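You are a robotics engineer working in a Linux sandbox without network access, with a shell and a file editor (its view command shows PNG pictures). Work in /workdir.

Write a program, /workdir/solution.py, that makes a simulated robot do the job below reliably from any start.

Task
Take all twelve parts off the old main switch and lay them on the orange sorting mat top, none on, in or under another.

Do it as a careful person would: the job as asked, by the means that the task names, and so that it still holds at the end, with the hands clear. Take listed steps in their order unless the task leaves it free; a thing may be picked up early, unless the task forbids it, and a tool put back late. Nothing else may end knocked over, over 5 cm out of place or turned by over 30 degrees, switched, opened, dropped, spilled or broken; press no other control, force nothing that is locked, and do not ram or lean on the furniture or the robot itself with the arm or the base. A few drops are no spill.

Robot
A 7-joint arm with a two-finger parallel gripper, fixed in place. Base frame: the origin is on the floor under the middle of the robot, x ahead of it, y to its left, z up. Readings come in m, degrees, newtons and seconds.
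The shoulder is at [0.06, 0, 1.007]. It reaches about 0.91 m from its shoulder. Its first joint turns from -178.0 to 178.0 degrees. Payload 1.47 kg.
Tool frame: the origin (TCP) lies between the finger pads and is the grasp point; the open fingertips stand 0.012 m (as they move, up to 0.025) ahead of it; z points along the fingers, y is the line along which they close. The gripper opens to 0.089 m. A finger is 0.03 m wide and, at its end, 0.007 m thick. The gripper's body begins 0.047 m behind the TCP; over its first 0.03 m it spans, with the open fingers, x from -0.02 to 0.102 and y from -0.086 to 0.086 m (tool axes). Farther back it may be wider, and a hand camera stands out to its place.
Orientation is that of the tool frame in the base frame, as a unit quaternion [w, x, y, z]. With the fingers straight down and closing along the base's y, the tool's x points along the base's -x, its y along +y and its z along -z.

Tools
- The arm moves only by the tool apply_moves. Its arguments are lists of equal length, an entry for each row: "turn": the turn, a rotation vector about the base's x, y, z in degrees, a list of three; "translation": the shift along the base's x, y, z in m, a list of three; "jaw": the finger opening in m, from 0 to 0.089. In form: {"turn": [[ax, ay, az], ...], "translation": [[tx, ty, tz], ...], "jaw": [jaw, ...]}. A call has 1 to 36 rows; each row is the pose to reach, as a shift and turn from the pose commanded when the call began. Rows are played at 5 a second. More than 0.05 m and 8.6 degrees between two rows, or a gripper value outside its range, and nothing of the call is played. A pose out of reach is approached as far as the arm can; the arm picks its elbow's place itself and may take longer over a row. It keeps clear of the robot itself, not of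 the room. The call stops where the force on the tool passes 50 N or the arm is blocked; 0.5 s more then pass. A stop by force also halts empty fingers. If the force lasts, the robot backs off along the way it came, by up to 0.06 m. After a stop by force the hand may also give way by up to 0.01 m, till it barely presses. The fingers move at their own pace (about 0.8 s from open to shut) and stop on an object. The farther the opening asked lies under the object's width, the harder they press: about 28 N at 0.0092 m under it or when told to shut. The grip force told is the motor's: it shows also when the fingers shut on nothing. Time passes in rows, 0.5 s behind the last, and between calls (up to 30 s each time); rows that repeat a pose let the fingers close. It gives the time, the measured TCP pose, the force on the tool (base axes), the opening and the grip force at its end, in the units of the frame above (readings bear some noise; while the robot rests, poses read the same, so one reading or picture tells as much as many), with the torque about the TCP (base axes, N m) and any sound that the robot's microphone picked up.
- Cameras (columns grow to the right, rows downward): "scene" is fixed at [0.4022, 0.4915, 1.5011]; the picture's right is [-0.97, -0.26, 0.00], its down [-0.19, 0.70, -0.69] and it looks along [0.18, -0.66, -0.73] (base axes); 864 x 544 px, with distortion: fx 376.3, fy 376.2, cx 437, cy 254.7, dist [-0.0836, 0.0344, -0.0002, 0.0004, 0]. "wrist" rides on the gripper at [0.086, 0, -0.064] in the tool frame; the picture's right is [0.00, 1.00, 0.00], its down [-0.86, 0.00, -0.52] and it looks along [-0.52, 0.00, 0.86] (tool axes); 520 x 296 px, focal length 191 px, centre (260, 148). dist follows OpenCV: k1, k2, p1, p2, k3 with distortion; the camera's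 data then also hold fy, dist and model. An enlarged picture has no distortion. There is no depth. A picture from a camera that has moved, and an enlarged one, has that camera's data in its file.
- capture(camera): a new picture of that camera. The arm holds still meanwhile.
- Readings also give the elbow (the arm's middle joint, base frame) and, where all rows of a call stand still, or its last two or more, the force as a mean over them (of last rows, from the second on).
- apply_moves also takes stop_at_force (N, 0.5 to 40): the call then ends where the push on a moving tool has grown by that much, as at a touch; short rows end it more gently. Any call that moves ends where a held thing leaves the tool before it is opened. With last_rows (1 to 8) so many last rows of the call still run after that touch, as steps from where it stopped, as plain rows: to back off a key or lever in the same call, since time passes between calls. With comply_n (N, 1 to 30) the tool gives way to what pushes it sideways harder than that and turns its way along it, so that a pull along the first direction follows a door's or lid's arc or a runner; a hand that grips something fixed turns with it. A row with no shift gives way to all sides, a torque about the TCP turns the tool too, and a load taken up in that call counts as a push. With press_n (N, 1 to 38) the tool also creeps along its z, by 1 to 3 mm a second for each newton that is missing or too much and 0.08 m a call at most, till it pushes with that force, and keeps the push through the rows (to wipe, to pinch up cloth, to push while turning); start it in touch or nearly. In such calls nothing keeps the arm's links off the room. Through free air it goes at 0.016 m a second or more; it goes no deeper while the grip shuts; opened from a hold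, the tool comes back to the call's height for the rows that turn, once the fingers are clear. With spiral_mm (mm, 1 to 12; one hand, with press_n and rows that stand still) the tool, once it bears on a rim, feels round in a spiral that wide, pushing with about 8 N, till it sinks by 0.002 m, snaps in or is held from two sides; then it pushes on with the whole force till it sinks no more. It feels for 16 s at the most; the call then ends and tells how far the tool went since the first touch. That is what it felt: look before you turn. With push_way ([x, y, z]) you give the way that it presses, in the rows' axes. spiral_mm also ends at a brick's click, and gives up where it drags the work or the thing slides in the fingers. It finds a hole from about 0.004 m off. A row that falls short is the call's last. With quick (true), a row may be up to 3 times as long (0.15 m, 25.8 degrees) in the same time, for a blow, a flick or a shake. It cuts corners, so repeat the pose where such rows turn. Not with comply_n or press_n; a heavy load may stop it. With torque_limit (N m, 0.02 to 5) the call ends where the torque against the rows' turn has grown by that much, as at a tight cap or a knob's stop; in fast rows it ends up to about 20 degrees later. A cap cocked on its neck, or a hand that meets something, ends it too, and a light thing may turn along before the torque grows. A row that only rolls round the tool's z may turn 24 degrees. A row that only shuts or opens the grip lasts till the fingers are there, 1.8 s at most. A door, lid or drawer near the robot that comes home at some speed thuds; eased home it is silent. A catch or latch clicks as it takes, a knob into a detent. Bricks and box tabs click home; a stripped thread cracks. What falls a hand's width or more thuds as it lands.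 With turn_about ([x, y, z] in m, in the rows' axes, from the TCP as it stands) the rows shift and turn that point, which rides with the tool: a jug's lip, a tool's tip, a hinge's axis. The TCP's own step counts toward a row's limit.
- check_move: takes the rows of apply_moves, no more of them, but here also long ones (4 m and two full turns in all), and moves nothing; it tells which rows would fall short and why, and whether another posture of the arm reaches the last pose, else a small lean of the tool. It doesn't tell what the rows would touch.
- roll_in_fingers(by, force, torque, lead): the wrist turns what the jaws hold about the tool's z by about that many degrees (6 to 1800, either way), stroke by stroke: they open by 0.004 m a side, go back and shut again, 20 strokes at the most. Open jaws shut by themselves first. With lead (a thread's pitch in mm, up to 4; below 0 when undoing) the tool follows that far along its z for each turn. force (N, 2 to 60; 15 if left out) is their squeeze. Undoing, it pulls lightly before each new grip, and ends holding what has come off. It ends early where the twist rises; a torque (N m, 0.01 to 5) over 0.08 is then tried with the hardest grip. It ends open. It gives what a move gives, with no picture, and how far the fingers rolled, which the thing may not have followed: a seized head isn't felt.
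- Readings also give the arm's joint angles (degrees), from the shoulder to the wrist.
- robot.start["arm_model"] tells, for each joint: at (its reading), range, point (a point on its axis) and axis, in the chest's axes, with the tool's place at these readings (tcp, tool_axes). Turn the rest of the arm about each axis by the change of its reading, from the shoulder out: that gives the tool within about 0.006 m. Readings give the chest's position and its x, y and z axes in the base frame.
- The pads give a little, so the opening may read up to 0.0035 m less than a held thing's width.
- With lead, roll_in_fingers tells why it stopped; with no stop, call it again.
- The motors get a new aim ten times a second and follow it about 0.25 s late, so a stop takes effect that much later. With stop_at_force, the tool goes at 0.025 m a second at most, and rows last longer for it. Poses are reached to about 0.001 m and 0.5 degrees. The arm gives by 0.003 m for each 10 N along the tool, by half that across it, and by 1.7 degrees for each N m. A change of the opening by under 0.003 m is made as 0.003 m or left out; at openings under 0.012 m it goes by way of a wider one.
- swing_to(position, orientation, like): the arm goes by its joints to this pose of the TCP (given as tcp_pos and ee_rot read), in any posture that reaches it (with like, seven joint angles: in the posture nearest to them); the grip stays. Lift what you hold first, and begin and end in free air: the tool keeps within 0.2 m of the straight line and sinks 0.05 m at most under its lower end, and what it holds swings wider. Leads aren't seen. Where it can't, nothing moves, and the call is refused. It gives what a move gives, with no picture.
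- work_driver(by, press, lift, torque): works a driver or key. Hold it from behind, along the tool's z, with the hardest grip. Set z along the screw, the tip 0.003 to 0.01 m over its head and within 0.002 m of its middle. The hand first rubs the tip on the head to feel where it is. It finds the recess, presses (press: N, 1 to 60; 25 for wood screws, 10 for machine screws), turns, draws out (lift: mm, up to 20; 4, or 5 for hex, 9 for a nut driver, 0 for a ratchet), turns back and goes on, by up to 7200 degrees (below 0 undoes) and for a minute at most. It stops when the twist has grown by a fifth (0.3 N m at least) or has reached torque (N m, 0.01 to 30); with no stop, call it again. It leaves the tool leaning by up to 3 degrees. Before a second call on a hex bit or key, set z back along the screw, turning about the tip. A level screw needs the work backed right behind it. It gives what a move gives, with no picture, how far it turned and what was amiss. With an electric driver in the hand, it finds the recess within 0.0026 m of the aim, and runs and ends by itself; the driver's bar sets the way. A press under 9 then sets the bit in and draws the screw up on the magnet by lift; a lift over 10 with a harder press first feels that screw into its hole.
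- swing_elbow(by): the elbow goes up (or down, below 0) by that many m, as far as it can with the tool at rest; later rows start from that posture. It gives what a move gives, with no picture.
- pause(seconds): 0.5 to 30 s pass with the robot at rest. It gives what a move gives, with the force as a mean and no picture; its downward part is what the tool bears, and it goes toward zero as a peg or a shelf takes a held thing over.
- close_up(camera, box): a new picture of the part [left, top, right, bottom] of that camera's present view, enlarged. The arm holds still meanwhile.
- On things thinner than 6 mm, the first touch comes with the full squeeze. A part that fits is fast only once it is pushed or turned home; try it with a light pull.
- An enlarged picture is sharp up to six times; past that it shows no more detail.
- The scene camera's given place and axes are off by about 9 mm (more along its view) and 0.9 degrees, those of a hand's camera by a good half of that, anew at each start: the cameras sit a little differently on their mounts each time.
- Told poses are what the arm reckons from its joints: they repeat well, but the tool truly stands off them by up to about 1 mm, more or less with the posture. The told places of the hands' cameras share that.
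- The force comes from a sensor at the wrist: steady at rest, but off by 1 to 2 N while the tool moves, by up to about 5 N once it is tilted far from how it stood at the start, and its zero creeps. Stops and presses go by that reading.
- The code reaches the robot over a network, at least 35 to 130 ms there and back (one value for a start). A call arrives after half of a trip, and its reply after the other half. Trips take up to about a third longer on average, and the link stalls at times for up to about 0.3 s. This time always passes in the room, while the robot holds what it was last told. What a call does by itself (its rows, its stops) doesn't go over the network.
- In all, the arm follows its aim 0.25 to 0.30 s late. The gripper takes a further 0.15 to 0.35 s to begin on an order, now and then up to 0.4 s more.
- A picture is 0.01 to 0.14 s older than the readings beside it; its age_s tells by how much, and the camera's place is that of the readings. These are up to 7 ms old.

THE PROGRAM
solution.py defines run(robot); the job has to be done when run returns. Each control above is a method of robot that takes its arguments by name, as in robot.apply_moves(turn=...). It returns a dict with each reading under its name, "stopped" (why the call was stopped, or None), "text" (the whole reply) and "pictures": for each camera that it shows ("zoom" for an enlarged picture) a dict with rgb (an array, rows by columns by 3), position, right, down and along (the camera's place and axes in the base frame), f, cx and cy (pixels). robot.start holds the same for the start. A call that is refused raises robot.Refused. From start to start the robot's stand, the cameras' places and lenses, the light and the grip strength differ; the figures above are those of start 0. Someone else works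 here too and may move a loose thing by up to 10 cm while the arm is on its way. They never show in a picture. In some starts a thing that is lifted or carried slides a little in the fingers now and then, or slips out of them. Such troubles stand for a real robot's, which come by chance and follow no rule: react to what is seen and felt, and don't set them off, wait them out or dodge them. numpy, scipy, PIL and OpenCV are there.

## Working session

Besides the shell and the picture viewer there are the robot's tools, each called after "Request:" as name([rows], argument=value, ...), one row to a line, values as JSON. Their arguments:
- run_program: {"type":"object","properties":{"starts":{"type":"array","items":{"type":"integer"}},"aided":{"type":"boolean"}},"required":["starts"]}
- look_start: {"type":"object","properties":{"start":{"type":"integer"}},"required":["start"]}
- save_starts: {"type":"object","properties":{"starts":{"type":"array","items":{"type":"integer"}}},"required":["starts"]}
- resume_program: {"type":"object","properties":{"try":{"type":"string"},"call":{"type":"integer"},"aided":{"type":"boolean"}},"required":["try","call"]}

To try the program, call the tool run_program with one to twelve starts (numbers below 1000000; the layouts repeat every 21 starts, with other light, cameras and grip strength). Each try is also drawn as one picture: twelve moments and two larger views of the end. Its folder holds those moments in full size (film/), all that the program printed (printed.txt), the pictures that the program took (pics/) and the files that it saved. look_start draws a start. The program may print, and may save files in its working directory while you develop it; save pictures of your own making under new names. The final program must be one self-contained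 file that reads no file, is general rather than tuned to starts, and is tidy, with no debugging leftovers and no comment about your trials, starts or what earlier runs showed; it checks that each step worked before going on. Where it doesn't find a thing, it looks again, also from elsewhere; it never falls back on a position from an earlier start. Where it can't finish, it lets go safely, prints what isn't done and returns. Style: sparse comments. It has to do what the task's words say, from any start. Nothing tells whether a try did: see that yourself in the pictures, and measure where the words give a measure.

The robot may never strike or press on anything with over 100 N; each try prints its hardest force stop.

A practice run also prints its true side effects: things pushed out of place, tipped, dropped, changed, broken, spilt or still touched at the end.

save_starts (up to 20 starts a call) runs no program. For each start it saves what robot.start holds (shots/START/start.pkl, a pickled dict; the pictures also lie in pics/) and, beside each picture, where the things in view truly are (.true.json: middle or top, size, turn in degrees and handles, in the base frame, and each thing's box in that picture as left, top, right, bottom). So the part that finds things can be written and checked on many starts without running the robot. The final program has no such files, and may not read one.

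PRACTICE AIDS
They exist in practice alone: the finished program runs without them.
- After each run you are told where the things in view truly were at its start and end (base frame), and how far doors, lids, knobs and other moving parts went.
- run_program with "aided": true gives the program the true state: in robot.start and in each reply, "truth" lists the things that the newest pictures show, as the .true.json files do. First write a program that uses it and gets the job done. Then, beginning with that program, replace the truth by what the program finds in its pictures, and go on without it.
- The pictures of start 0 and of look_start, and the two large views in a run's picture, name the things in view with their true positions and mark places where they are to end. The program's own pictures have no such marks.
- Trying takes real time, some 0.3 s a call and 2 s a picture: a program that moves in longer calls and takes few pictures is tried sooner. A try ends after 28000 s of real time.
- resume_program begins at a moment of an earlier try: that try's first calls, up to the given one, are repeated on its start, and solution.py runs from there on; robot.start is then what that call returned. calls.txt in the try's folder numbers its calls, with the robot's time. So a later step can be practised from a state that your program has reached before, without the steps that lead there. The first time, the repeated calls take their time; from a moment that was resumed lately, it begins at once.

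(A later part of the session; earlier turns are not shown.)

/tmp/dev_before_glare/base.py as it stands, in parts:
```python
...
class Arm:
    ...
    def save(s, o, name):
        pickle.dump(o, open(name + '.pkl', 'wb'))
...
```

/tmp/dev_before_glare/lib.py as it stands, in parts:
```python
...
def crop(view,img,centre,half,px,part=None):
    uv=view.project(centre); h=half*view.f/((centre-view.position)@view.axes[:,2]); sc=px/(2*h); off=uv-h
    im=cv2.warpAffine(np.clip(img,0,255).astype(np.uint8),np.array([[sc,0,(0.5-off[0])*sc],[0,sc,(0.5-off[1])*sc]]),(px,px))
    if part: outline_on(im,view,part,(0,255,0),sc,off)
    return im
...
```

View /workdir/runs/028_start44/film.png

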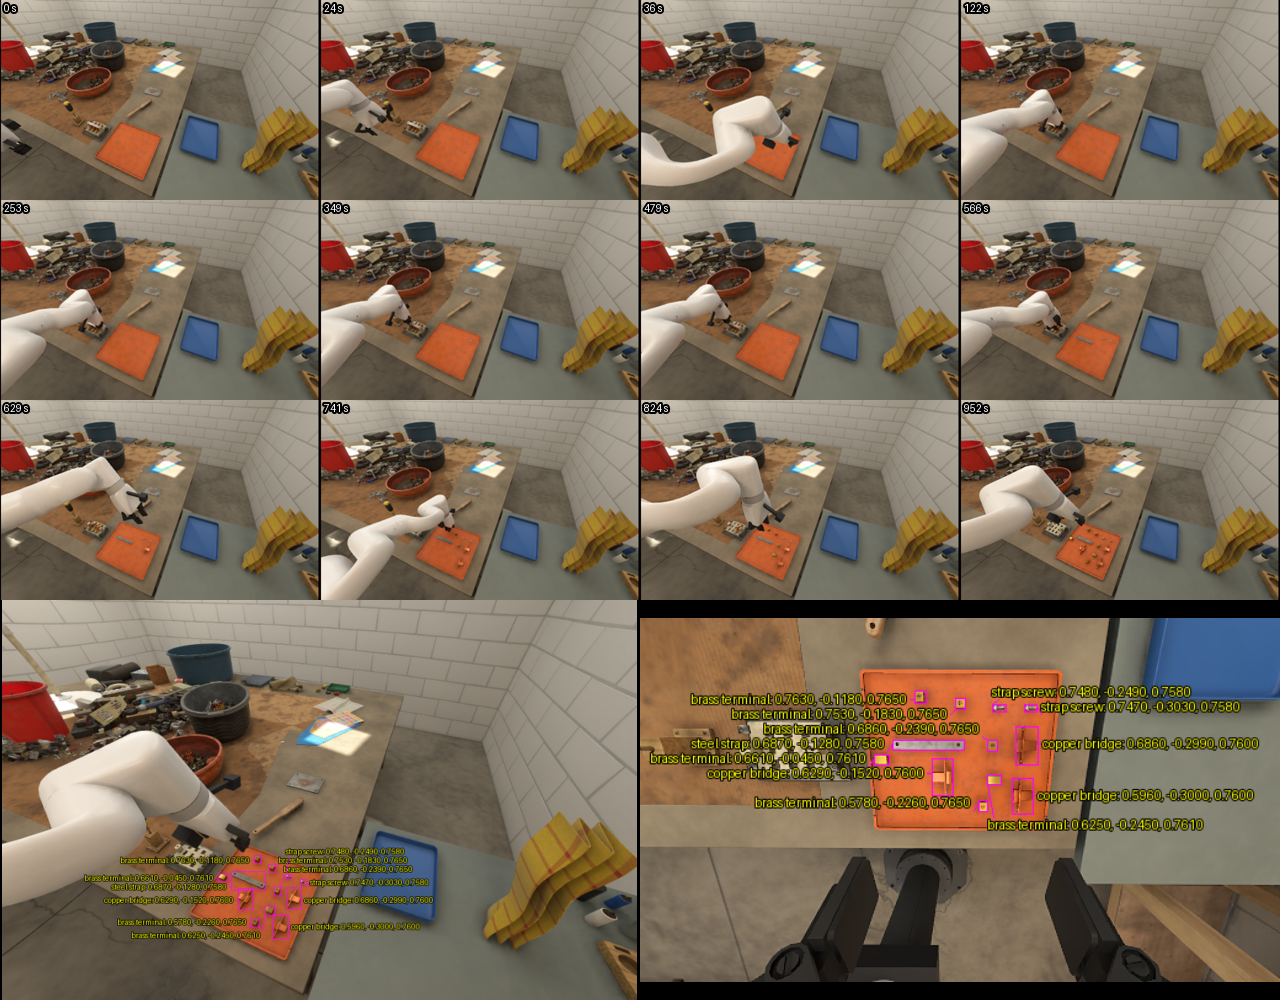

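View /workdir/runs/028_start42/film.png

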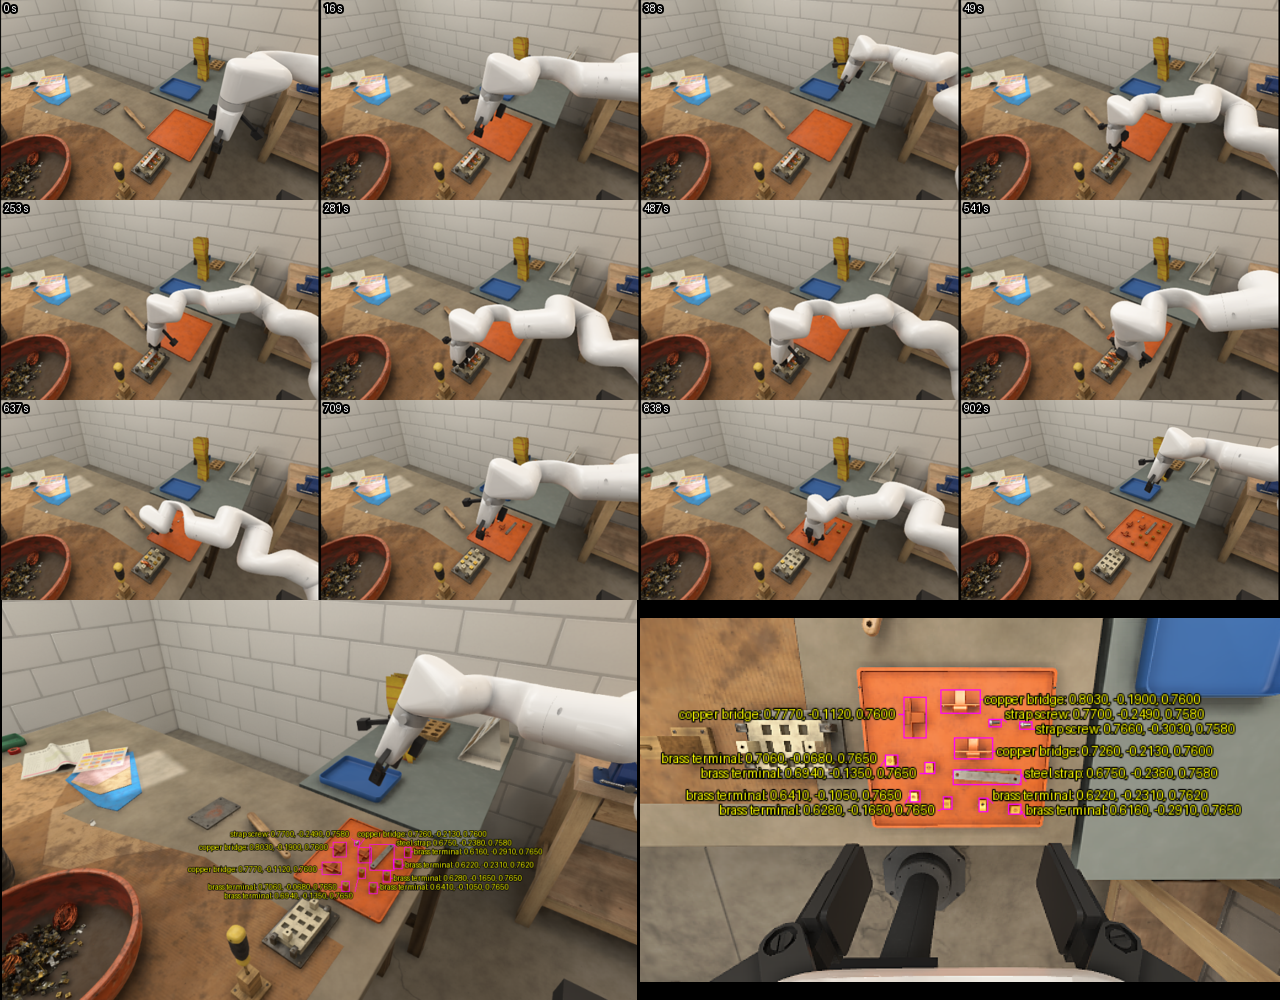

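```bash
cd /workdir && cat > dev/measure.py <<'E'
"""Bounding footprints from the reported true end poses: margin to the mat's edge and least gap between parts."""
import sys, itertools, numpy as np
from scipy.spatial import cKDTree
SIZE=[(124,16)]+[(22,22)]*6+[(36,66)]*3+[(20,20)]*2   # along the thing's own x, y in mm (upper bounds)
TOP=[758]+[765]*6+[772]*3+[764]*2
for line in sys.stdin:
    if not line.strip(): continue
    name,mat,*ps=[s.split() for s in line.split(';')]
    mat=np.array(mat,float); assert len(ps)==12
    clouds=[]
    for (a,b),p,top in zip(SIZE,ps,TOP):
        x,y,z,t=map(float,p); t=np.radians(t); assert 757<=z<=top,(name,p)
        g=np.stack(np.meshgrid(np.linspace(-a/2,a/2,a+1),np.linspace(-b/2,b/2,b+1)),-1).reshape(-1,2)
        clouds.append(g@np.array([[np.cos(t),np.sin(t)],[-np.sin(t),np.cos(t)]])+[x,y])
    edge=min(([135,160]-abs(c-mat)).min() for c in clouds)
    gap=min(cKDTree(a).query(b)[0].min() for a,b in itertools.combinations(clouds,2))
    print(name[0],'edge margin %.0f mm, least gap %.0f mm'%(edge,gap))
E
python3 dev/measure.py <<'E'
40;565 -185;592 -256 758 -90;579 -82 765 -90;562 -148 765 -90;526 -256 765 -90;470 -196 765 -90;472 -262 765 0;526 -214 765 -90;645 -91 760 -90;645 -157 760 -90;526 -309 760 -89;651 -251 758 -4;646 -305 758 179
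41;615 -235;642 -306 758 -90;582 -145 765 -90;630 -151 765 -90;696 -144 765 -90;528 -169 765 -90;540 -228 765 -90;606 -205 765 -90;570 -289 760 -90;690 -207 760 -89;552 -359 760 -90;700 -301 758 177;695 -356 758 177
42;715 -185;675 -238 758 -94;628 -165 765 -90;622 -231 762 -90;616 -291 765 -179;641 -105 765 -90;706 -68 765 -90;694 -135 765 -90;726 -213 760 0;777 -112 760 -89;803 -190 760 180;770 -249 758 -179;766 -303 758 178
43;615 -335;683 -354 758 -90;521 -396 765 -90;551 -335 765 -90;618 -329 765 -90;557 -276 765 -90;611 -239 765 -90;617 -287 765 -90;695 -242 760 -90;611 -385 760 -90;575 -451 760 -90;641 -455 758 175;700 -454 758 177
44;665 -185;687 -128 758 -90;763 -118 765 -90;686 -239 765 -90;578 -226 765 -90;625 -245 761 -90;753 -183 765 0;661 -45 761 90;596 -300 760 -90;686 -299 760 -90;629 -152 760 -90;748 -249 758 179;747 -303 758 177
45;715 -335;647 -406 758 -90;651 -291 765 -90;701 -309 765 -90;675 -231 765 -90;743 -214 765 0;725 -262 765 -90;616 -231 765 -90;804 -388 760 0;724 -401 760 -90;804 -298 760 -179;698 -456 758 177;762 -447 758 -92
46;565 -285;649 -301 758 -90;539 -277 765 -90;660 -182 762 -90;588 -282 765 -90;485 -271 765 -90;588 -235 765 -90;499 -337 765 -90;582 -340 760 -90;581 -161 760 -90;528 -398 760 -90;592 -404 758 180;648 -402 758 177
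47;665 -285;679 -356 758 -90;674 -188 765 -90;613 -297 765 -90;613 -345 765 -90;608 -236 765 -90;661 -249 765 -90;746 -171 765 -90;745 -227 760 -90;608 -401 760 -91;747 -296 760 -92;746 -350 758 178;728 -403 758 179
48;665 -235;686 -306 758 -90;570 -283 765 -90;619 -247 765 -90;619 -294 765 -90;607 -187 765 -90;661 -163 765 -90;680 -210 765 -90;746 -165 760 -90;613 -350 760 -90;754 -241 760 180;746 -308 758 178;745 -356 758 177
49;715 -285;682 -356 758 -90;633 -271 765 -90;628 -332 765 0;635 -391 765 0;639 -200 765 -90;693 -206 765 -90;682 -260 765 -90;778 -196 760 -90;766 -268 760 -90;754 -340 760 -88;731 -405 758 177;804 -391 758 -91
50;565 -185;585 -257 758 -90;472 -250 765 -90;562 -154 765 -90;519 -251 765 -90;514 -149 765 -90;561 -106 765 -90;519 -210 765 -90;645 -97 760 -91;645 -169 760 -90;513 -307 760 -90;645 -250 758 -3;643 -304 758 -1
51;615 -235;697 -241 758 -90;594 -163 765 -90;637 -168 765 -90;697 -136 765 -90;540 -192 765 -90;547 -252 765 -90;541 -300 765 -90;631 -229 760 -90;625 -302 760 -90;553 -358 760 -88;648 -355 758 178;700 -337 758 179
E
python3 - <<'E'
from PIL import Image
W=Image.new('RGB',(4*420,3*300))
import glob,os
for i,k in enumerate(range(40,52)):
    f=sorted(glob.glob(f'/workdir/runs/028_start{k}/pics/*.png'))[-1]
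    im=Image.open(f).convert('RGB'); w,h=im.size
    im=im.crop((int(w/2-h*0.7),0,int(w/2+h*0.7),h)).resize((420,300))
    W.paste(im,(i%4*420,i//4*300))
W.save('/workdir/dev/ends_028.png')
E
```

```text
40 edge margin 17 mm, least gap 20 mm
41 edge margin 18 mm, least gap 20 mm
42 edge margin 25 mm, least gap 16 mm
43 edge margin 22 mm, least gap 20 mm
44 edge margin 9 mm, least gap 12 mm
45 edge margin 25 mm, least gap 18 mm
46 edge margin 18 mm, least gap 21 mm
47 edge margin 19 mm, least gap 26 mm
48 edge margin 21 mm, least gap 23 mm
49 edge margin 27 mm, least gap 23 mm
50 edge margin 20 mm, least gap 19 mm
51 edge margin 18 mm, least gap 20 mm
```

View /workdir/dev/ends_028.png

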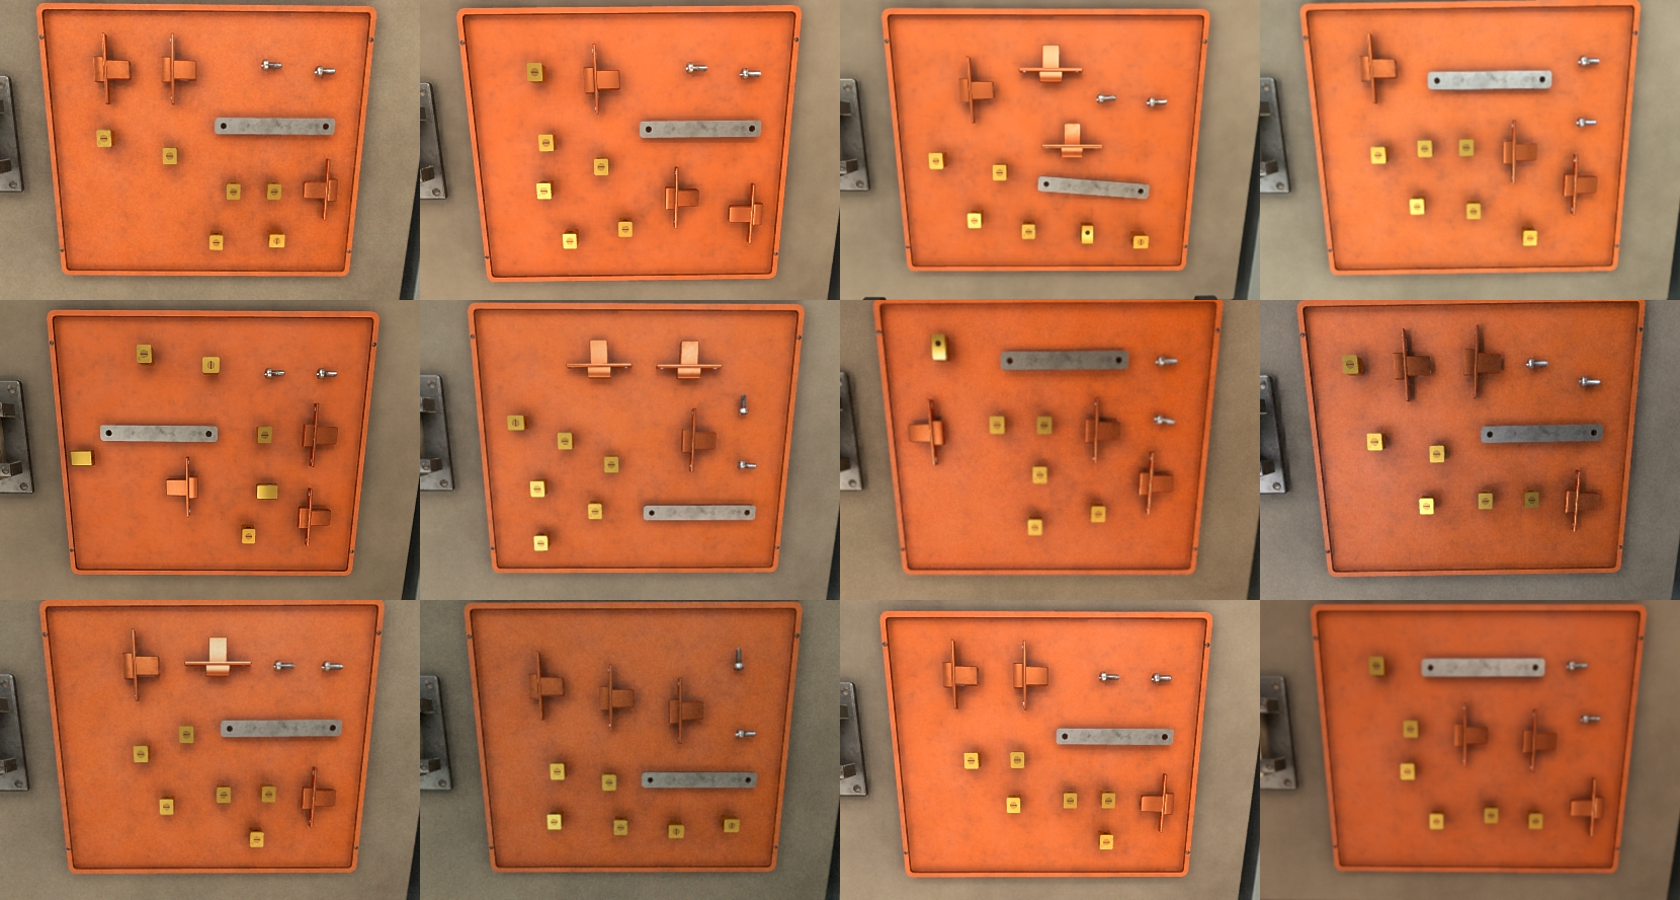

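Request:
run_program(starts=[52,53,54,55,56,57,58,59,60,317,642,905])

```text
start 52: the program ran to its end; ended at 802 s after 194 calls; force stops 0; side effects: none; picture: runs/029_start52/film.png
truly, at the start (base frame, m): orange sorting mat top top [0.715, -0.235, 0.754], turned -90.0 degrees; steel strap middle [0.73, 0.05, 0.81], turned -90.0 degrees; brass terminal middle [0.703, 0.08, 0.781], turned -90.0 degrees; brass terminal middle [0.703, 0.05, 0.781], turned -90.0 degrees; brass terminal middle [0.703, 0.02, 0.781], turned -90.0 degrees; brass terminal middle [0.757, 0.08, 0.781], turned -90.0 degrees; brass terminal middle [0.757, 0.05, 0.781], turned -90.0 degrees; brass terminal middle [0.757, 0.02, 0.781], turned -90.0 degrees; copper bridge middle [0.73, 0.08, 0.788], turned -90.0 degrees; copper bridge middle [0.73, 0.05, 0.788], turned -90.0 degrees; copper bridge middle [0.73, 0.02, 0.788], turned -90.0 degrees; strap screw middle [0.73, 0.103, 0.808], turned -90.0 degrees; strap screw middle [0.73, -0.003, 0.808], turned -90.0 degrees; yellow cross screwdriver middle [0.733, 0.226, 0.862], turned -109.0 degrees
truly, at the end (base frame, m): orange sorting mat top top [0.715, -0.235, 0.754], turned -90.0 degrees; steel strap middle [0.693, -0.311, 0.758], turned -90.0 degrees; brass terminal middle [0.646, -0.222, 0.765], turned -90.0 degrees; brass terminal middle [0.64, -0.282, 0.765], turned 0.0 degrees; brass terminal middle [0.634, -0.342, 0.765], turned -180.0 degrees; brass terminal middle [0.743, -0.288, 0.765], turned -90.0 degrees; brass terminal middle [0.693, -0.163, 0.765], turned -90.0 degrees; brass terminal middle [0.693, -0.21, 0.765], turned -90.0 degrees; copper bridge middle [0.777, -0.134, 0.76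], turned -91.0 degrees; copper bridge middle [0.778, -0.201, 0.76], turned -90.0 degrees; copper bridge middle [0.803, -0.276, 0.76], turned -180.0 degrees; strap screw middle [0.807, -0.341, 0.758], turned -94.0 degrees; strap screw middle [0.746, -0.354, 0.758], turned 177.0 degrees
All twelve parts lie on the mat.

start 53: the program ran to its end; ended at 790 s after 194 calls; force stops 0; side effects: none; picture: runs/029_start53/film.png
truly, at the start (base frame, m): orange sorting mat top top [0.715, -0.185, 0.754], turned -90.0 degrees; steel strap middle [0.73, 0.1, 0.81], turned -90.0 degrees; brass terminal middle [0.703, 0.13, 0.781], turned -90.0 degrees; brass terminal middle [0.703, 0.1, 0.781], turned -90.0 degrees; brass terminal middle [0.703, 0.07, 0.781], turned -90.0 degrees; brass terminal middle [0.757, 0.13, 0.781], turned -90.0 degrees; brass terminal middle [0.757, 0.1, 0.781], turned -90.0 degrees; brass terminal middle [0.757, 0.07, 0.781], turned -90.0 degrees; copper bridge middle [0.73, 0.13, 0.788], turned -90.0 degrees; copper bridge middle [0.73, 0.1, 0.788], turned -90.0 degrees; copper bridge middle [0.73, 0.07, 0.788], turned -90.0 degrees; strap screw middle [0.73, 0.153, 0.808], turned -90.0 degrees; strap screw middle [0.73, 0.047, 0.808], turned -90.0 degrees
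truly, at the end (base frame, m): orange sorting mat top top [0.715, -0.185, 0.754], turned -90.0 degrees; steel strap middle [0.719, -0.256, 0.758], turned -90.0 degrees; brass terminal middle [0.711, -0.088, 0.765], turned -90.0 degrees; brass terminal middle [0.652, -0.197, 0.765], turned -90.0 degrees; brass terminal middle [0.653, -0.244, 0.765], turned -90.0 degrees; brass terminal middle [0.64, -0.136, 0.765], turned -90.0 degrees; brass terminal middle [0.694, -0.149, 0.765], turned -90.0 degrees; brass terminal middle [0.766, -0.1, 0.765], turned -90.0 degrees; copper bridge middle [0.779, -0.156, 0.76], turned -91.0 degrees; copper bridge middle [0.646, -0.301, 0.76], turned -91.0 degrees; copper bridge middle [0.806, -0.232, 0.76], turned -179.0 degrees; strap screw middle [0.809, -0.292, 0.758], turned -93.0 degrees; strap screw middle [0.761, -0.304, 0.758], turned 178.0 degrees
All twelve parts lie on the mat.

start 54: the program ran to its end; ended at 725 s after 162 calls; force stops 0; side effects: none; picture: runs/029_start54/film.png
truly, at the start (base frame, m): orange sorting mat top top [0.615, -0.335, 0.754], turned -90.0 degrees; steel strap middle [0.63, -0.05, 0.81], turned -90.0 degrees; brass terminal middle [0.603, -0.02, 0.781], turned -90.0 degrees; brass terminal middle [0.603, -0.05, 0.781], turned -90.0 degrees; brass terminal middle [0.603, -0.08, 0.781], turned -90.0 degrees; brass terminal middle [0.657, -0.02, 0.781], turned -90.0 degrees; brass terminal middle [0.657, -0.05, 0.781], turned -90.0 degrees; brass terminal middle [0.657, -0.08, 0.781], turned -90.0 degrees; copper bridge middle [0.63, -0.02, 0.788], turned -90.0 degrees; copper bridge middle [0.63, -0.05, 0.788], turned -90.0 degrees; copper bridge middle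 [0.63, -0.08, 0.788], turned -90.0 degrees; strap screw middle [0.63, 0.003, 0.808], turned -90.0 degrees; yellow cross screwdriver middle [0.633, 0.126, 0.862], turned -109.0 degrees
truly, at the end (base frame, m): orange sorting mat top top [0.615, -0.335, 0.754], turned -90.0 degrees; steel strap middle [0.634, -0.405, 0.758], turned -90.0 degrees; brass terminal middle [0.603, -0.02, 0.781], turned -90.0 degrees; brass terminal middle [0.611, -0.302, 0.765], turned -90.0 degrees; brass terminal middle [0.695, -0.261, 0.765], turned -90.0 degrees; brass terminal middle [0.657, -0.02, 0.781], turned -90.0 degrees; brass terminal middle [0.657, -0.05, 0.781], turned -90.0 degrees; brass terminal middle [0.52, -0.375, 0.765], turned 45.0 degrees; copper bridge middle [0.577, -0.441, 0.76], turned 0.0 degrees; copper bridge middle [0.694, -0.317, 0.76], turned -90.0 degrees; copper bridge middle [0.5, -0.422, 0.76], turned 0.0 degrees; strap screw middle [0.694, -0.405, 0.758], turned 178.0 degrees; strap screw middle [0.693, -0.454, 0.758], turned -177.0 degrees
no room on the mat for the terminal
no room on the mat for the terminal
no room on the mat for the terminal
no room on the mat for the terminal
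no room on the mat for the terminal
no room on the mat for the terminal
no room on the mat for the terminal
no room on the mat for the terminal
no room on the mat for the terminal
no room on the mat for the terminal
no room on the mat for the terminal
no room on the mat for the terminal
no room on the mat for the terminal
no room on the mat for the terminal
no room on the mat for the terminal
no room on the mat for the terminal
no room on the mat for the terminal
no room on the mat for the terminal
no room on the mat for the terminal
no room on the mat for the terminal
no room on the mat for the terminal
no room on the mat for the terminal
no room on the mat for the terminal
no room on the mat for the terminal
no room on the mat for the terminal
no room on the mat for the terminal
no room on the mat for the terminal
Not done: terminal still in the switch, terminal still in the switch, terminal still in the switch

start 55: the program ran to its end; ended at 820 s after 195 calls; force stops 0; side effects: none; picture: runs/029_start55/film.png
truly, at the start (base frame, m): orange sorting mat top top [0.665, -0.185, 0.754], turned -90.0 degrees; steel strap middle [0.68, 0.1, 0.81], turned -90.0 degrees; brass terminal middle [0.653, 0.13, 0.781], turned -90.0 degrees; brass terminal middle [0.653, 0.1, 0.781], turned -90.0 degrees; brass terminal middle [0.653, 0.07, 0.781], turned -90.0 degrees; brass terminal middle [0.707, 0.13, 0.781], turned -90.0 degrees; brass terminal middle [0.707, 0.1, 0.781], turned -90.0 degrees; brass terminal middle [0.707, 0.07, 0.781], turned -90.0 degrees; copper bridge middle [0.68, 0.13, 0.788], turned -90.0 degrees; copper bridge middle [0.68, 0.1, 0.788], turned -90.0 degrees; copper bridge middle [0.68, 0.07, 0.788],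 turned -90.0 degrees; strap screw middle [0.68, 0.153, 0.808], turned -90.0 degrees; strap screw middle [0.68, 0.047, 0.808], turned -90.0 degrees; yellow cross screwdriver middle [0.683, 0.276, 0.862], turned -109.0 degrees
truly, at the end (base frame, m): orange sorting mat top top [0.665, -0.185, 0.754], turned -90.0 degrees; steel strap middle [0.699, -0.257, 0.758], turned -90.0 degrees; brass terminal middle [0.62, -0.118, 0.765], turned -90.0 degrees; brass terminal middle [0.681, -0.106, 0.765], turned -90.0 degrees; brass terminal middle [0.747, -0.1, 0.765], turned -90.0 degrees; brass terminal middle [0.567, -0.244, 0.765], turned -90.0 degrees; brass terminal middle [0.604, -0.184, 0.765], turned -90.0 degrees; brass terminal middle [0.663, -0.16, 0.765], turned -90.0 degrees; copper bridge middle [0.633, -0.247, 0.76], turned -90.0 degrees; copper bridge middle [0.747, -0.156, 0.76], turned -90.0 degrees; copper bridge middle [0.602, -0.306, 0.76], turned -91.0 degrees; strap screw middle [0.757, -0.251, 0.758], turned 179.0 degrees; strap screw middle [0.747, -0.306, 0.758], turned 178.0 degrees
All twelve parts lie on the mat.

start 56: the program ran to its end; ended at 779 s after 194 calls; force stops 0; side effects: none; picture: runs/029_start56/film.png
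truly, at the start (base frame, m): orange sorting mat top top [0.715, -0.335, 0.754], turned -90.0 degrees; steel strap middle [0.73, -0.05, 0.81], turned -90.0 degrees; brass terminal middle [0.703, -0.02, 0.781], turned -90.0 degrees; brass terminal middle [0.703, -0.05, 0.781], turned -90.0 degrees; brass terminal middle [0.703, -0.08, 0.781], turned -90.0 degrees; brass terminal middle [0.757, -0.02, 0.781], turned -90.0 degrees; brass terminal middle [0.757, -0.05, 0.781], turned -90.0 degrees; brass terminal middle [0.757, -0.08, 0.781], turned -90.0 degrees; copper bridge middle [0.73, -0.02, 0.788], turned -90.0 degrees; copper bridge middle [0.73, -0.05, 0.788], turned -90.0 degrees; copper bridge middle [0.73, -0.08, 0.788], turned -90.0 degrees; strap screw middle [0.73, 0.003, 0.808], turned -90.0 degrees; strap screw middle [0.73, -0.103, 0.808], turned -90.0 degrees; yellow cross screwdriver middle [0.733, 0.126, 0.862], turned -109.0 degrees
truly, at the end (base frame, m): orange sorting mat top top [0.715, -0.335, 0.754], turned -90.0 degrees; steel strap middle [0.647, -0.412, 0.758], turned -90.0 degrees; brass terminal middle [0.617, -0.239, 0.765], turned -90.0 degrees; brass terminal middle [0.664, -0.256, 0.765], turned -90.0 degrees; brass terminal middle [0.676, -0.31, 0.765], turned -90.0 degrees; brass terminal middle [0.805, -0.245, 0.765], turned -90.0 degrees; brass terminal middle [0.615, -0.298, 0.765], turned 0.0 degrees; brass terminal middle [0.73, -0.251, 0.765], turned -90.0 degrees; copper bridge middle [0.76, -0.313, 0.76], turned -91.0 degrees; copper bridge middle [0.804, -0.389, 0.76], turned -1.0 degrees; copper bridge middle [0.73, -0.403, 0.76], turned -90.0 degrees; strap screw middle [0.767, -0.443, 0.758], turned -90.0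 degrees; strap screw middle [0.71, -0.456, 0.758], turned -179.0 degrees
All twelve parts lie on the mat.

start 57: the program ran to its end; ended at 803 s after 195 calls; force stops 0; side effects: none; picture: runs/029_start57/film.png
truly, at the start (base frame, m): orange sorting mat top top [0.565, -0.285, 0.754], turned -90.0 degrees; steel strap middle [0.58, 0.0, 0.81], turned -90.0 degrees; brass terminal middle [0.553, 0.03, 0.781], turned -90.0 degrees; brass terminal middle [0.553, 0.0, 0.781], turned -90.0 degrees; brass terminal middle [0.553, -0.03, 0.781], turned -90.0 degrees; brass terminal middle [0.607, 0.03, 0.781], turned -90.0 degrees; brass terminal middle [0.607, 0.0, 0.781], turned -90.0 degrees; brass terminal middle [0.607, -0.03, 0.781], turned -90.0 degrees; copper bridge middle [0.58, 0.03, 0.788], turned -90.0 degrees; copper bridge middle [0.58, 0.0, 0.788], turned -90.0 degrees; copper bridge middle [0.58, -0.03, 0.788], turned -90.0 degrees; strap screw middle [0.58, 0.053, 0.808], turned -90.0 degrees; strap screw middle [0.58, -0.053, 0.808], turned -90.0 degrees; yellow cross screwdriver middle [0.583, 0.176, 0.862], turned -109.0 degrees
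truly, at the end (base frame, m): orange sorting mat top top [0.565, -0.285, 0.754], turned -90.0 degrees; steel strap middle [0.644, -0.302, 0.758], turned -90.0 degrees; brass terminal middle [0.501, -0.236, 0.765], turned -90.0 degrees; brass terminal middle [0.566, -0.218, 0.765], turned -90.0 degrees; brass terminal middle [0.644, -0.206, 0.765], turned -90.0 degrees; brass terminal middle [0.59, -0.163, 0.765], turned 0.0 degrees; brass terminal middle [0.482, -0.295, 0.765], turned -90.0 degrees; brass terminal middle [0.481, -0.344, 0.765], turned -90.0 degrees; copper bridge middle [0.572, -0.28, 0.76], turned -90.0 degrees; copper bridge middle [0.571, -0.346, 0.76], turned -90.0 degrees; copper bridge middle [0.517, -0.4, 0.76], turned -90.0 degrees; strap screw middle [0.589, -0.404, 0.758], turned 179.0 degrees; strap screw middle [0.649, -0.404, 0.758], turned 179.0 degrees
All twelve parts lie on the mat.

start 58: the program ran to its end; ended at 801 s after 195 calls; force stops 0; side effects: none; picture: runs/029_start58/film.png
truly, at the start (base frame, m): orange sorting mat top top [0.665, -0.285, 0.754], turned -90.0 degrees; steel strap middle [0.68, 0.0, 0.81], turned -90.0 degrees; brass terminal middle [0.653, 0.03, 0.781], turned -90.0 degrees; brass terminal middle [0.653, 0.0, 0.781], turned -90.0 degrees; brass terminal middle [0.653, -0.03, 0.781], turned -90.0 degrees; copper bridge middle [0.68, 0.03, 0.788], turned -90.0 degrees; copper bridge middle [0.68, 0.0, 0.788], turned -90.0 degrees; copper bridge middle [0.68, -0.03, 0.788], turned -90.0 degrees; yellow cross screwdriver middle [0.683, 0.176, 0.862], turned -109.0 degrees
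truly, at the end (base frame, m): orange sorting mat top top [0.665, -0.285, 0.754], turned -90.0 degrees; steel strap middle [0.679, -0.363, 0.758], turned -90.0 degrees; brass terminal middle [0.607, -0.243, 0.765], turned -90.0 degrees; brass terminal middle [0.655, -0.255, 0.765], turned -90.0 degrees; brass terminal middle [0.613, -0.345, 0.765], turned -90.0 degrees; brass terminal middle [0.602, -0.177, 0.765], turned -90.0 degrees; brass terminal middle [0.655, -0.206, 0.765], turned -89.0 degrees; brass terminal middle [0.613, -0.303, 0.765], turned -90.0 degrees; copper bridge middle [0.74, -0.202, 0.76], turned -89.0 degrees; copper bridge middle [0.739, -0.274, 0.76], turned -90.0 degrees; copper bridge middle [0.608, -0.4, 0.76], turned -91.0 degrees; strap screw middle [0.745, -0.35, 0.758], turned 178.0 degrees; strap screw middle [0.733, -0.404, 0.758], turned 178.0 degrees
All twelve parts lie on the mat.

start 59: the program ran to its end; ended at 793 s after 195 calls; force stops 0; side effects: none; picture: runs/029_start59/film.png
truly, at the start (base frame, m): orange sorting mat top top [0.665, -0.235, 0.754], turned -90.0 degrees; steel strap middle [0.68, 0.05, 0.81], turned -90.0 degrees; brass terminal middle [0.653, 0.08, 0.781], turned -90.0 degrees; brass terminal middle [0.653, 0.05, 0.781], turned -90.0 degrees; brass terminal middle [0.653, 0.02, 0.781], turned -90.0 degrees; brass terminal middle [0.707, 0.08, 0.781], turned -90.0 degrees; brass terminal middle [0.707, 0.05, 0.781], turned -90.0 degrees; brass terminal middle [0.707, 0.02, 0.781], turned -90.0 degrees; copper bridge middle [0.68, 0.08, 0.788], turned -90.0 degrees; copper bridge middle [0.68, 0.05, 0.788], turned -90.0 degrees; copper bridge middle [0.68,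 0.02, 0.788], turned -90.0 degrees; yellow cross screwdriver middle [0.683, 0.226, 0.862], turned -109.0 degrees
truly, at the end (base frame, m): orange sorting mat top top [0.665, -0.235, 0.754], turned -90.0 degrees; steel strap middle [0.684, -0.306, 0.758], turned -90.0 degrees; brass terminal middle [0.601, -0.186, 0.765], turned -90.0 degrees; brass terminal middle [0.612, -0.248, 0.765], turned -90.0 degrees; brass terminal middle [0.619, -0.294, 0.765], turned -90.0 degrees; brass terminal middle [0.565, -0.127, 0.765], turned -90.0 degrees; brass terminal middle [0.648, -0.15, 0.765], turned -90.0 degrees; brass terminal middle [0.672, -0.204, 0.765], turned -90.0 degrees; copper bridge middle [0.739, -0.153, 0.76], turned -91.0 degrees; copper bridge middle [0.612, -0.351, 0.76], turned -90.0 degrees; copper bridge middle [0.753, -0.234, 0.76], turned 180.0 degrees; strap screw middle [0.744, -0.3, 0.758], turned 175.0 degrees; strap screw middle [0.745, -0.354, 0.758], turned 178.0 degrees
All twelve parts lie on the mat.

start 60: the program ran to its end; ended at 782 s after 194 calls; force stops 0; side effects: none; picture: runs/029_start60/film.png
truly, at the start (base frame, m): orange sorting mat top top [0.715, -0.285, 0.754], turned -90.0 degrees; steel strap middle [0.73, 0.0, 0.81], turned -90.0 degrees; brass terminal middle [0.703, 0.03, 0.781], turned -90.0 degrees; brass terminal middle [0.703, 0.0, 0.781], turned -90.0 degrees; brass terminal middle [0.703, -0.03, 0.781], turned -90.0 degrees; copper bridge middle [0.73, 0.03, 0.788], turned -90.0 degrees; copper bridge middle [0.73, 0.0, 0.788], turned -90.0 degrees; copper bridge middle [0.73, -0.03, 0.788], turned -90.0 degrees; yellow cross screwdriver middle [0.733, 0.176, 0.862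], turned -109.0 degrees
truly, at the end (base frame, m): orange sorting mat top top [0.715, -0.285, 0.754], turned -90.0 degrees; steel strap middle [0.678, -0.356, 0.758], turned -90.0 degrees; brass terminal middle [0.629, -0.266, 0.765], turned -90.0 degrees; brass terminal middle [0.623, -0.327, 0.765], turned 0.0 degrees; brass terminal middle [0.629, -0.392, 0.765], turned 0.0 degrees; brass terminal middle [0.629, -0.206, 0.765], turned -90.0 degrees; brass terminal middle [0.69, -0.2, 0.765], turned -90.0 degrees; brass terminal middle [0.683, -0.254, 0.765], turned -90.0 degrees; copper bridge middle [0.774, -0.215, 0.76], turned -91.0 degrees; copper bridge middle [0.768, -0.28, 0.76], turned -90.0 degrees; copper bridge middle [0.75, -0.346, 0.76], turned -89.0 degrees; strap screw middle [0.731, -0.404, 0.758], turned 179.0 degrees; strap screw middle [0.804, -0.392, 0.758], turned -93.0 degrees
All twelve parts lie on the mat.

start 317: the program ran to its end; ended at 796 s after 196 calls; force stops 0; side effects: none; picture: runs/029_start317/film.png
truly, at the start (base frame, m): orange sorting mat top top [0.665, -0.185, 0.754], turned -90.0 degrees; steel strap middle [0.68, 0.1, 0.81], turned -90.0 degrees; brass terminal middle [0.653, 0.13, 0.781], turned -90.0 degrees; brass terminal middle [0.653, 0.1, 0.781], turned -90.0 degrees; brass terminal middle [0.653, 0.07, 0.781], turned -90.0 degrees; brass terminal middle [0.707, 0.13, 0.781], turned -90.0 degrees; brass terminal middle [0.707, 0.1, 0.781], turned -90.0 degrees; brass terminal middle [0.707, 0.07, 0.781], turned -90.0 degrees; copper bridge middle [0.68, 0.13, 0.788], turned -90.0 degrees; copper bridge middle [0.68, 0.1, 0.788], turned -90.0 degrees; copper bridge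 middle [0.68, 0.07, 0.788], turned -90.0 degrees; strap screw middle [0.68, 0.153, 0.808], turned -90.0 degrees; yellow cross screwdriver middle [0.683, 0.276, 0.862], turned -109.0 degrees
truly, at the end (base frame, m): orange sorting mat top top [0.665, -0.185, 0.754], turned -90.0 degrees; steel strap middle [0.686, -0.256, 0.758], turned -90.0 degrees; brass terminal middle [0.565, -0.249, 0.765], turned -90.0 degrees; brass terminal middle [0.6, -0.069, 0.765], turned -90.0 degrees; brass terminal middle [0.619, -0.25, 0.765], turned -90.0 degrees; brass terminal middle [0.553, -0.189, 0.765], turned -90.0 degrees; brass terminal middle [0.655, -0.147, 0.765], turned -90.0 degrees; brass terminal middle [0.613, -0.2, 0.765], turned -90.0 degrees; copper bridge middle [0.745, -0.089, 0.76], turned -90.0 degrees; copper bridge middle [0.745, -0.161, 0.76], turned -90.0 degrees; copper bridge middle [0.6, -0.308, 0.76], turned -90.0 degrees; strap screw middle [0.745, -0.249, 0.758], turned 177.0 degrees; strap screw middle [0.744, -0.303, 0.758], turned 178.0 degrees
All twelve parts lie on the mat.

start 642: the program ran to its end; ended at 830 s after 215 calls; force stops 0; side effects: none; picture: runs/029_start642/film.png
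truly, at the start (base frame, m): orange sorting mat top top [0.615, -0.335, 0.754], turned -90.0 degrees; steel strap middle [0.63, -0.05, 0.81], turned -90.0 degrees; brass terminal middle [0.603, -0.02, 0.781], turned -90.0 degrees; brass terminal middle [0.603, -0.05, 0.781], turned -90.0 degrees; brass terminal middle [0.603, -0.08, 0.781], turned -90.0 degrees; brass terminal middle [0.657, -0.02, 0.781], turned -90.0 degrees; brass terminal middle [0.657, -0.05, 0.781], turned -90.0 degrees; brass terminal middle [0.657, -0.08, 0.781], turned -90.0 degrees; copper bridge middle [0.63, -0.02, 0.788], turned -90.0 degrees; copper bridge middle [0.63, -0.05, 0.788], turned -90.0 degrees; copper bridge middle [0.63, -0.08, 0.788], turned -90.0 degrees; yellow cross screwdriver middle [0.633, 0.126, 0.862], turned -109.0 degrees
truly, at the end (base frame, m): orange sorting mat top top [0.615, -0.335, 0.754], turned -90.0 degrees; steel strap middle [0.689, -0.345, 0.758], turned -90.0 degrees; brass terminal middle [0.564, -0.28, 0.765], turned -90.0 degrees; brass terminal middle [0.532, -0.394, 0.765], turned -90.0 degrees; brass terminal middle [0.616, -0.261, 0.765], turned -90.0 degrees; brass terminal middle [0.611, -0.213, 0.765], turned 0.0 degrees; brass terminal middle [0.55, -0.339, 0.765], turned -90.0 degrees; brass terminal middle [0.623, -0.334, 0.765], turned -90.0 degrees; copper bridge middle [0.695, -0.234, 0.76], turned -90.0 degrees; copper bridge middle [0.616, -0.39, 0.76], turned -90.0 degrees; copper bridge middle [0.575, -0.451, 0.76], turned -90.0 degrees; strap screw middle [0.639, -0.454, 0.758], turned 179.0 degrees; strap screw middle [0.694, -0.453, 0.758], turned 179.0 degrees
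the terminal slipped from the fingers
All twelve parts lie on the mat.

start 905: the program ran to its end; ended at 783 s after 195 calls; force stops 0; side effects: none; picture: runs/029_start905/film.png
truly, at the start (base frame, m): orange sorting mat top top [0.665, -0.185, 0.754], turned -90.0 degrees; steel strap middle [0.68, 0.1, 0.81], turned -90.0 degrees; brass terminal middle [0.653, 0.13, 0.781], turned -90.0 degrees; brass terminal middle [0.653, 0.1, 0.781], turned -90.0 degrees; brass terminal middle [0.653, 0.07, 0.781], turned -90.0 degrees; brass terminal middle [0.707, 0.13, 0.781], turned -90.0 degrees; brass terminal middle [0.707, 0.1, 0.781], turned -90.0 degrees; brass terminal middle [0.707, 0.07, 0.781], turned -90.0 degrees; copper bridge middle [0.68, 0.13, 0.788], turned -90.0 degrees; copper bridge middle [0.68, 0.1, 0.788], turned -90.0 degrees; copper bridge middle [0.68, 0.07, 0.788], turned -90.0 degrees; strap screw middle [0.68, 0.153, 0.808], turned -90.0 degrees; strap screw middle [0.68, 0.047, 0.808], turned -90.0 degrees; yellow cross screwdriver middle [0.683, 0.276, 0.862], turned -109.0 degrees
truly, at the end (base frame, m): orange sorting mat top top [0.665, -0.185, 0.754], turned -90.0 degrees; steel strap middle [0.693, -0.262, 0.758], turned -90.0 degrees; brass terminal middle [0.58, -0.239, 0.765], turned -90.0 degrees; brass terminal middle [0.663, -0.161, 0.765], turned -90.0 degrees; brass terminal middle [0.627, -0.251, 0.765], turned -90.0 degrees; brass terminal middle [0.61, -0.149, 0.765], turned -90.0 degrees; brass terminal middle [0.664, -0.112, 0.765], turned -90.0 degrees; brass terminal middle [0.627, -0.209, 0.765], turned -90.0 degrees; copper bridge middle [0.747, -0.101, 0.76], turned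 -90.0 degrees; copper bridge middle [0.747, -0.169, 0.76], turned -89.0 degrees; copper bridge middle [0.604, -0.308, 0.76], turned -90.0 degrees; strap screw middle [0.753, -0.252, 0.758], turned -1.0 degrees; strap screw middle [0.747, -0.305, 0.758], turned 175.0 degrees
All twelve parts lie on the mat.
```

```bash
cd /workdir && ls runs/029_start54/pics | tr '\n' ' '; python3 - <<'E'
from PIL import Image, ImageDraw
import glob,os
fs=sorted(glob.glob('/workdir/runs/029_start54/pics/*.png'))[12:]
W=Image.new('RGB',(3*520,((len(fs)+2)//3)*296))
for i,f in enumerate(fs):
    im=Image.open(f).convert('RGB'); print(im.size,end=' ')
    im=im.resize((520,296)); ImageDraw.Draw(im).text((3,3),os.path.basename(f),fill=(0,255,0))
    W.paste(im,(i%3*520,i//3*296))
W.save('/workdir/dev/t54.png')
E
```

```text
000_scene.json 000_scene.png 000_wrist.json 000_wrist.png 003_wrist.json 003_wrist.png 006_wrist.json 006_wrist.png 011_zoom.json 011_zoom.png 012_zoom.json 012_zoom.png 014_zoom.json 014_zoom.png 015_zoom.json 015_zoom.png 018_zoom.json 018_zoom.png 019_zoom.json 019_zoom.png 021_zoom.json 021_zoom.png 022_zoom.json 022_zoom.png 025_zoom.json 025_zoom.png 026_zoom.json 026_zoom.png 029_wrist.json 029_wrist.png 032_zoom.json 032_zoom.png 035_zoom.json 035_zoom.png 073_zoom.json 073_zoom.png 102_zoom.json 102_zoom.png 114_zoom.json 114_zoom.png 126_zoom.json 126_zoom.png 138_zoom.json 138_zoom.png 150_zoom.json 150_zoom.png 162_zoom.json 162_zoom.png 174_zoom.json 174_zoom.png 186_zoom.json 186_zoom.png (520, 296) (520, 296) (520, 296) (520, 296) (520, 296) (520, 296) (520, 296) (520, 296) (520, 296) (520, 296) (520, 296) (520, 296) (520, 296) (520, 296) 
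```

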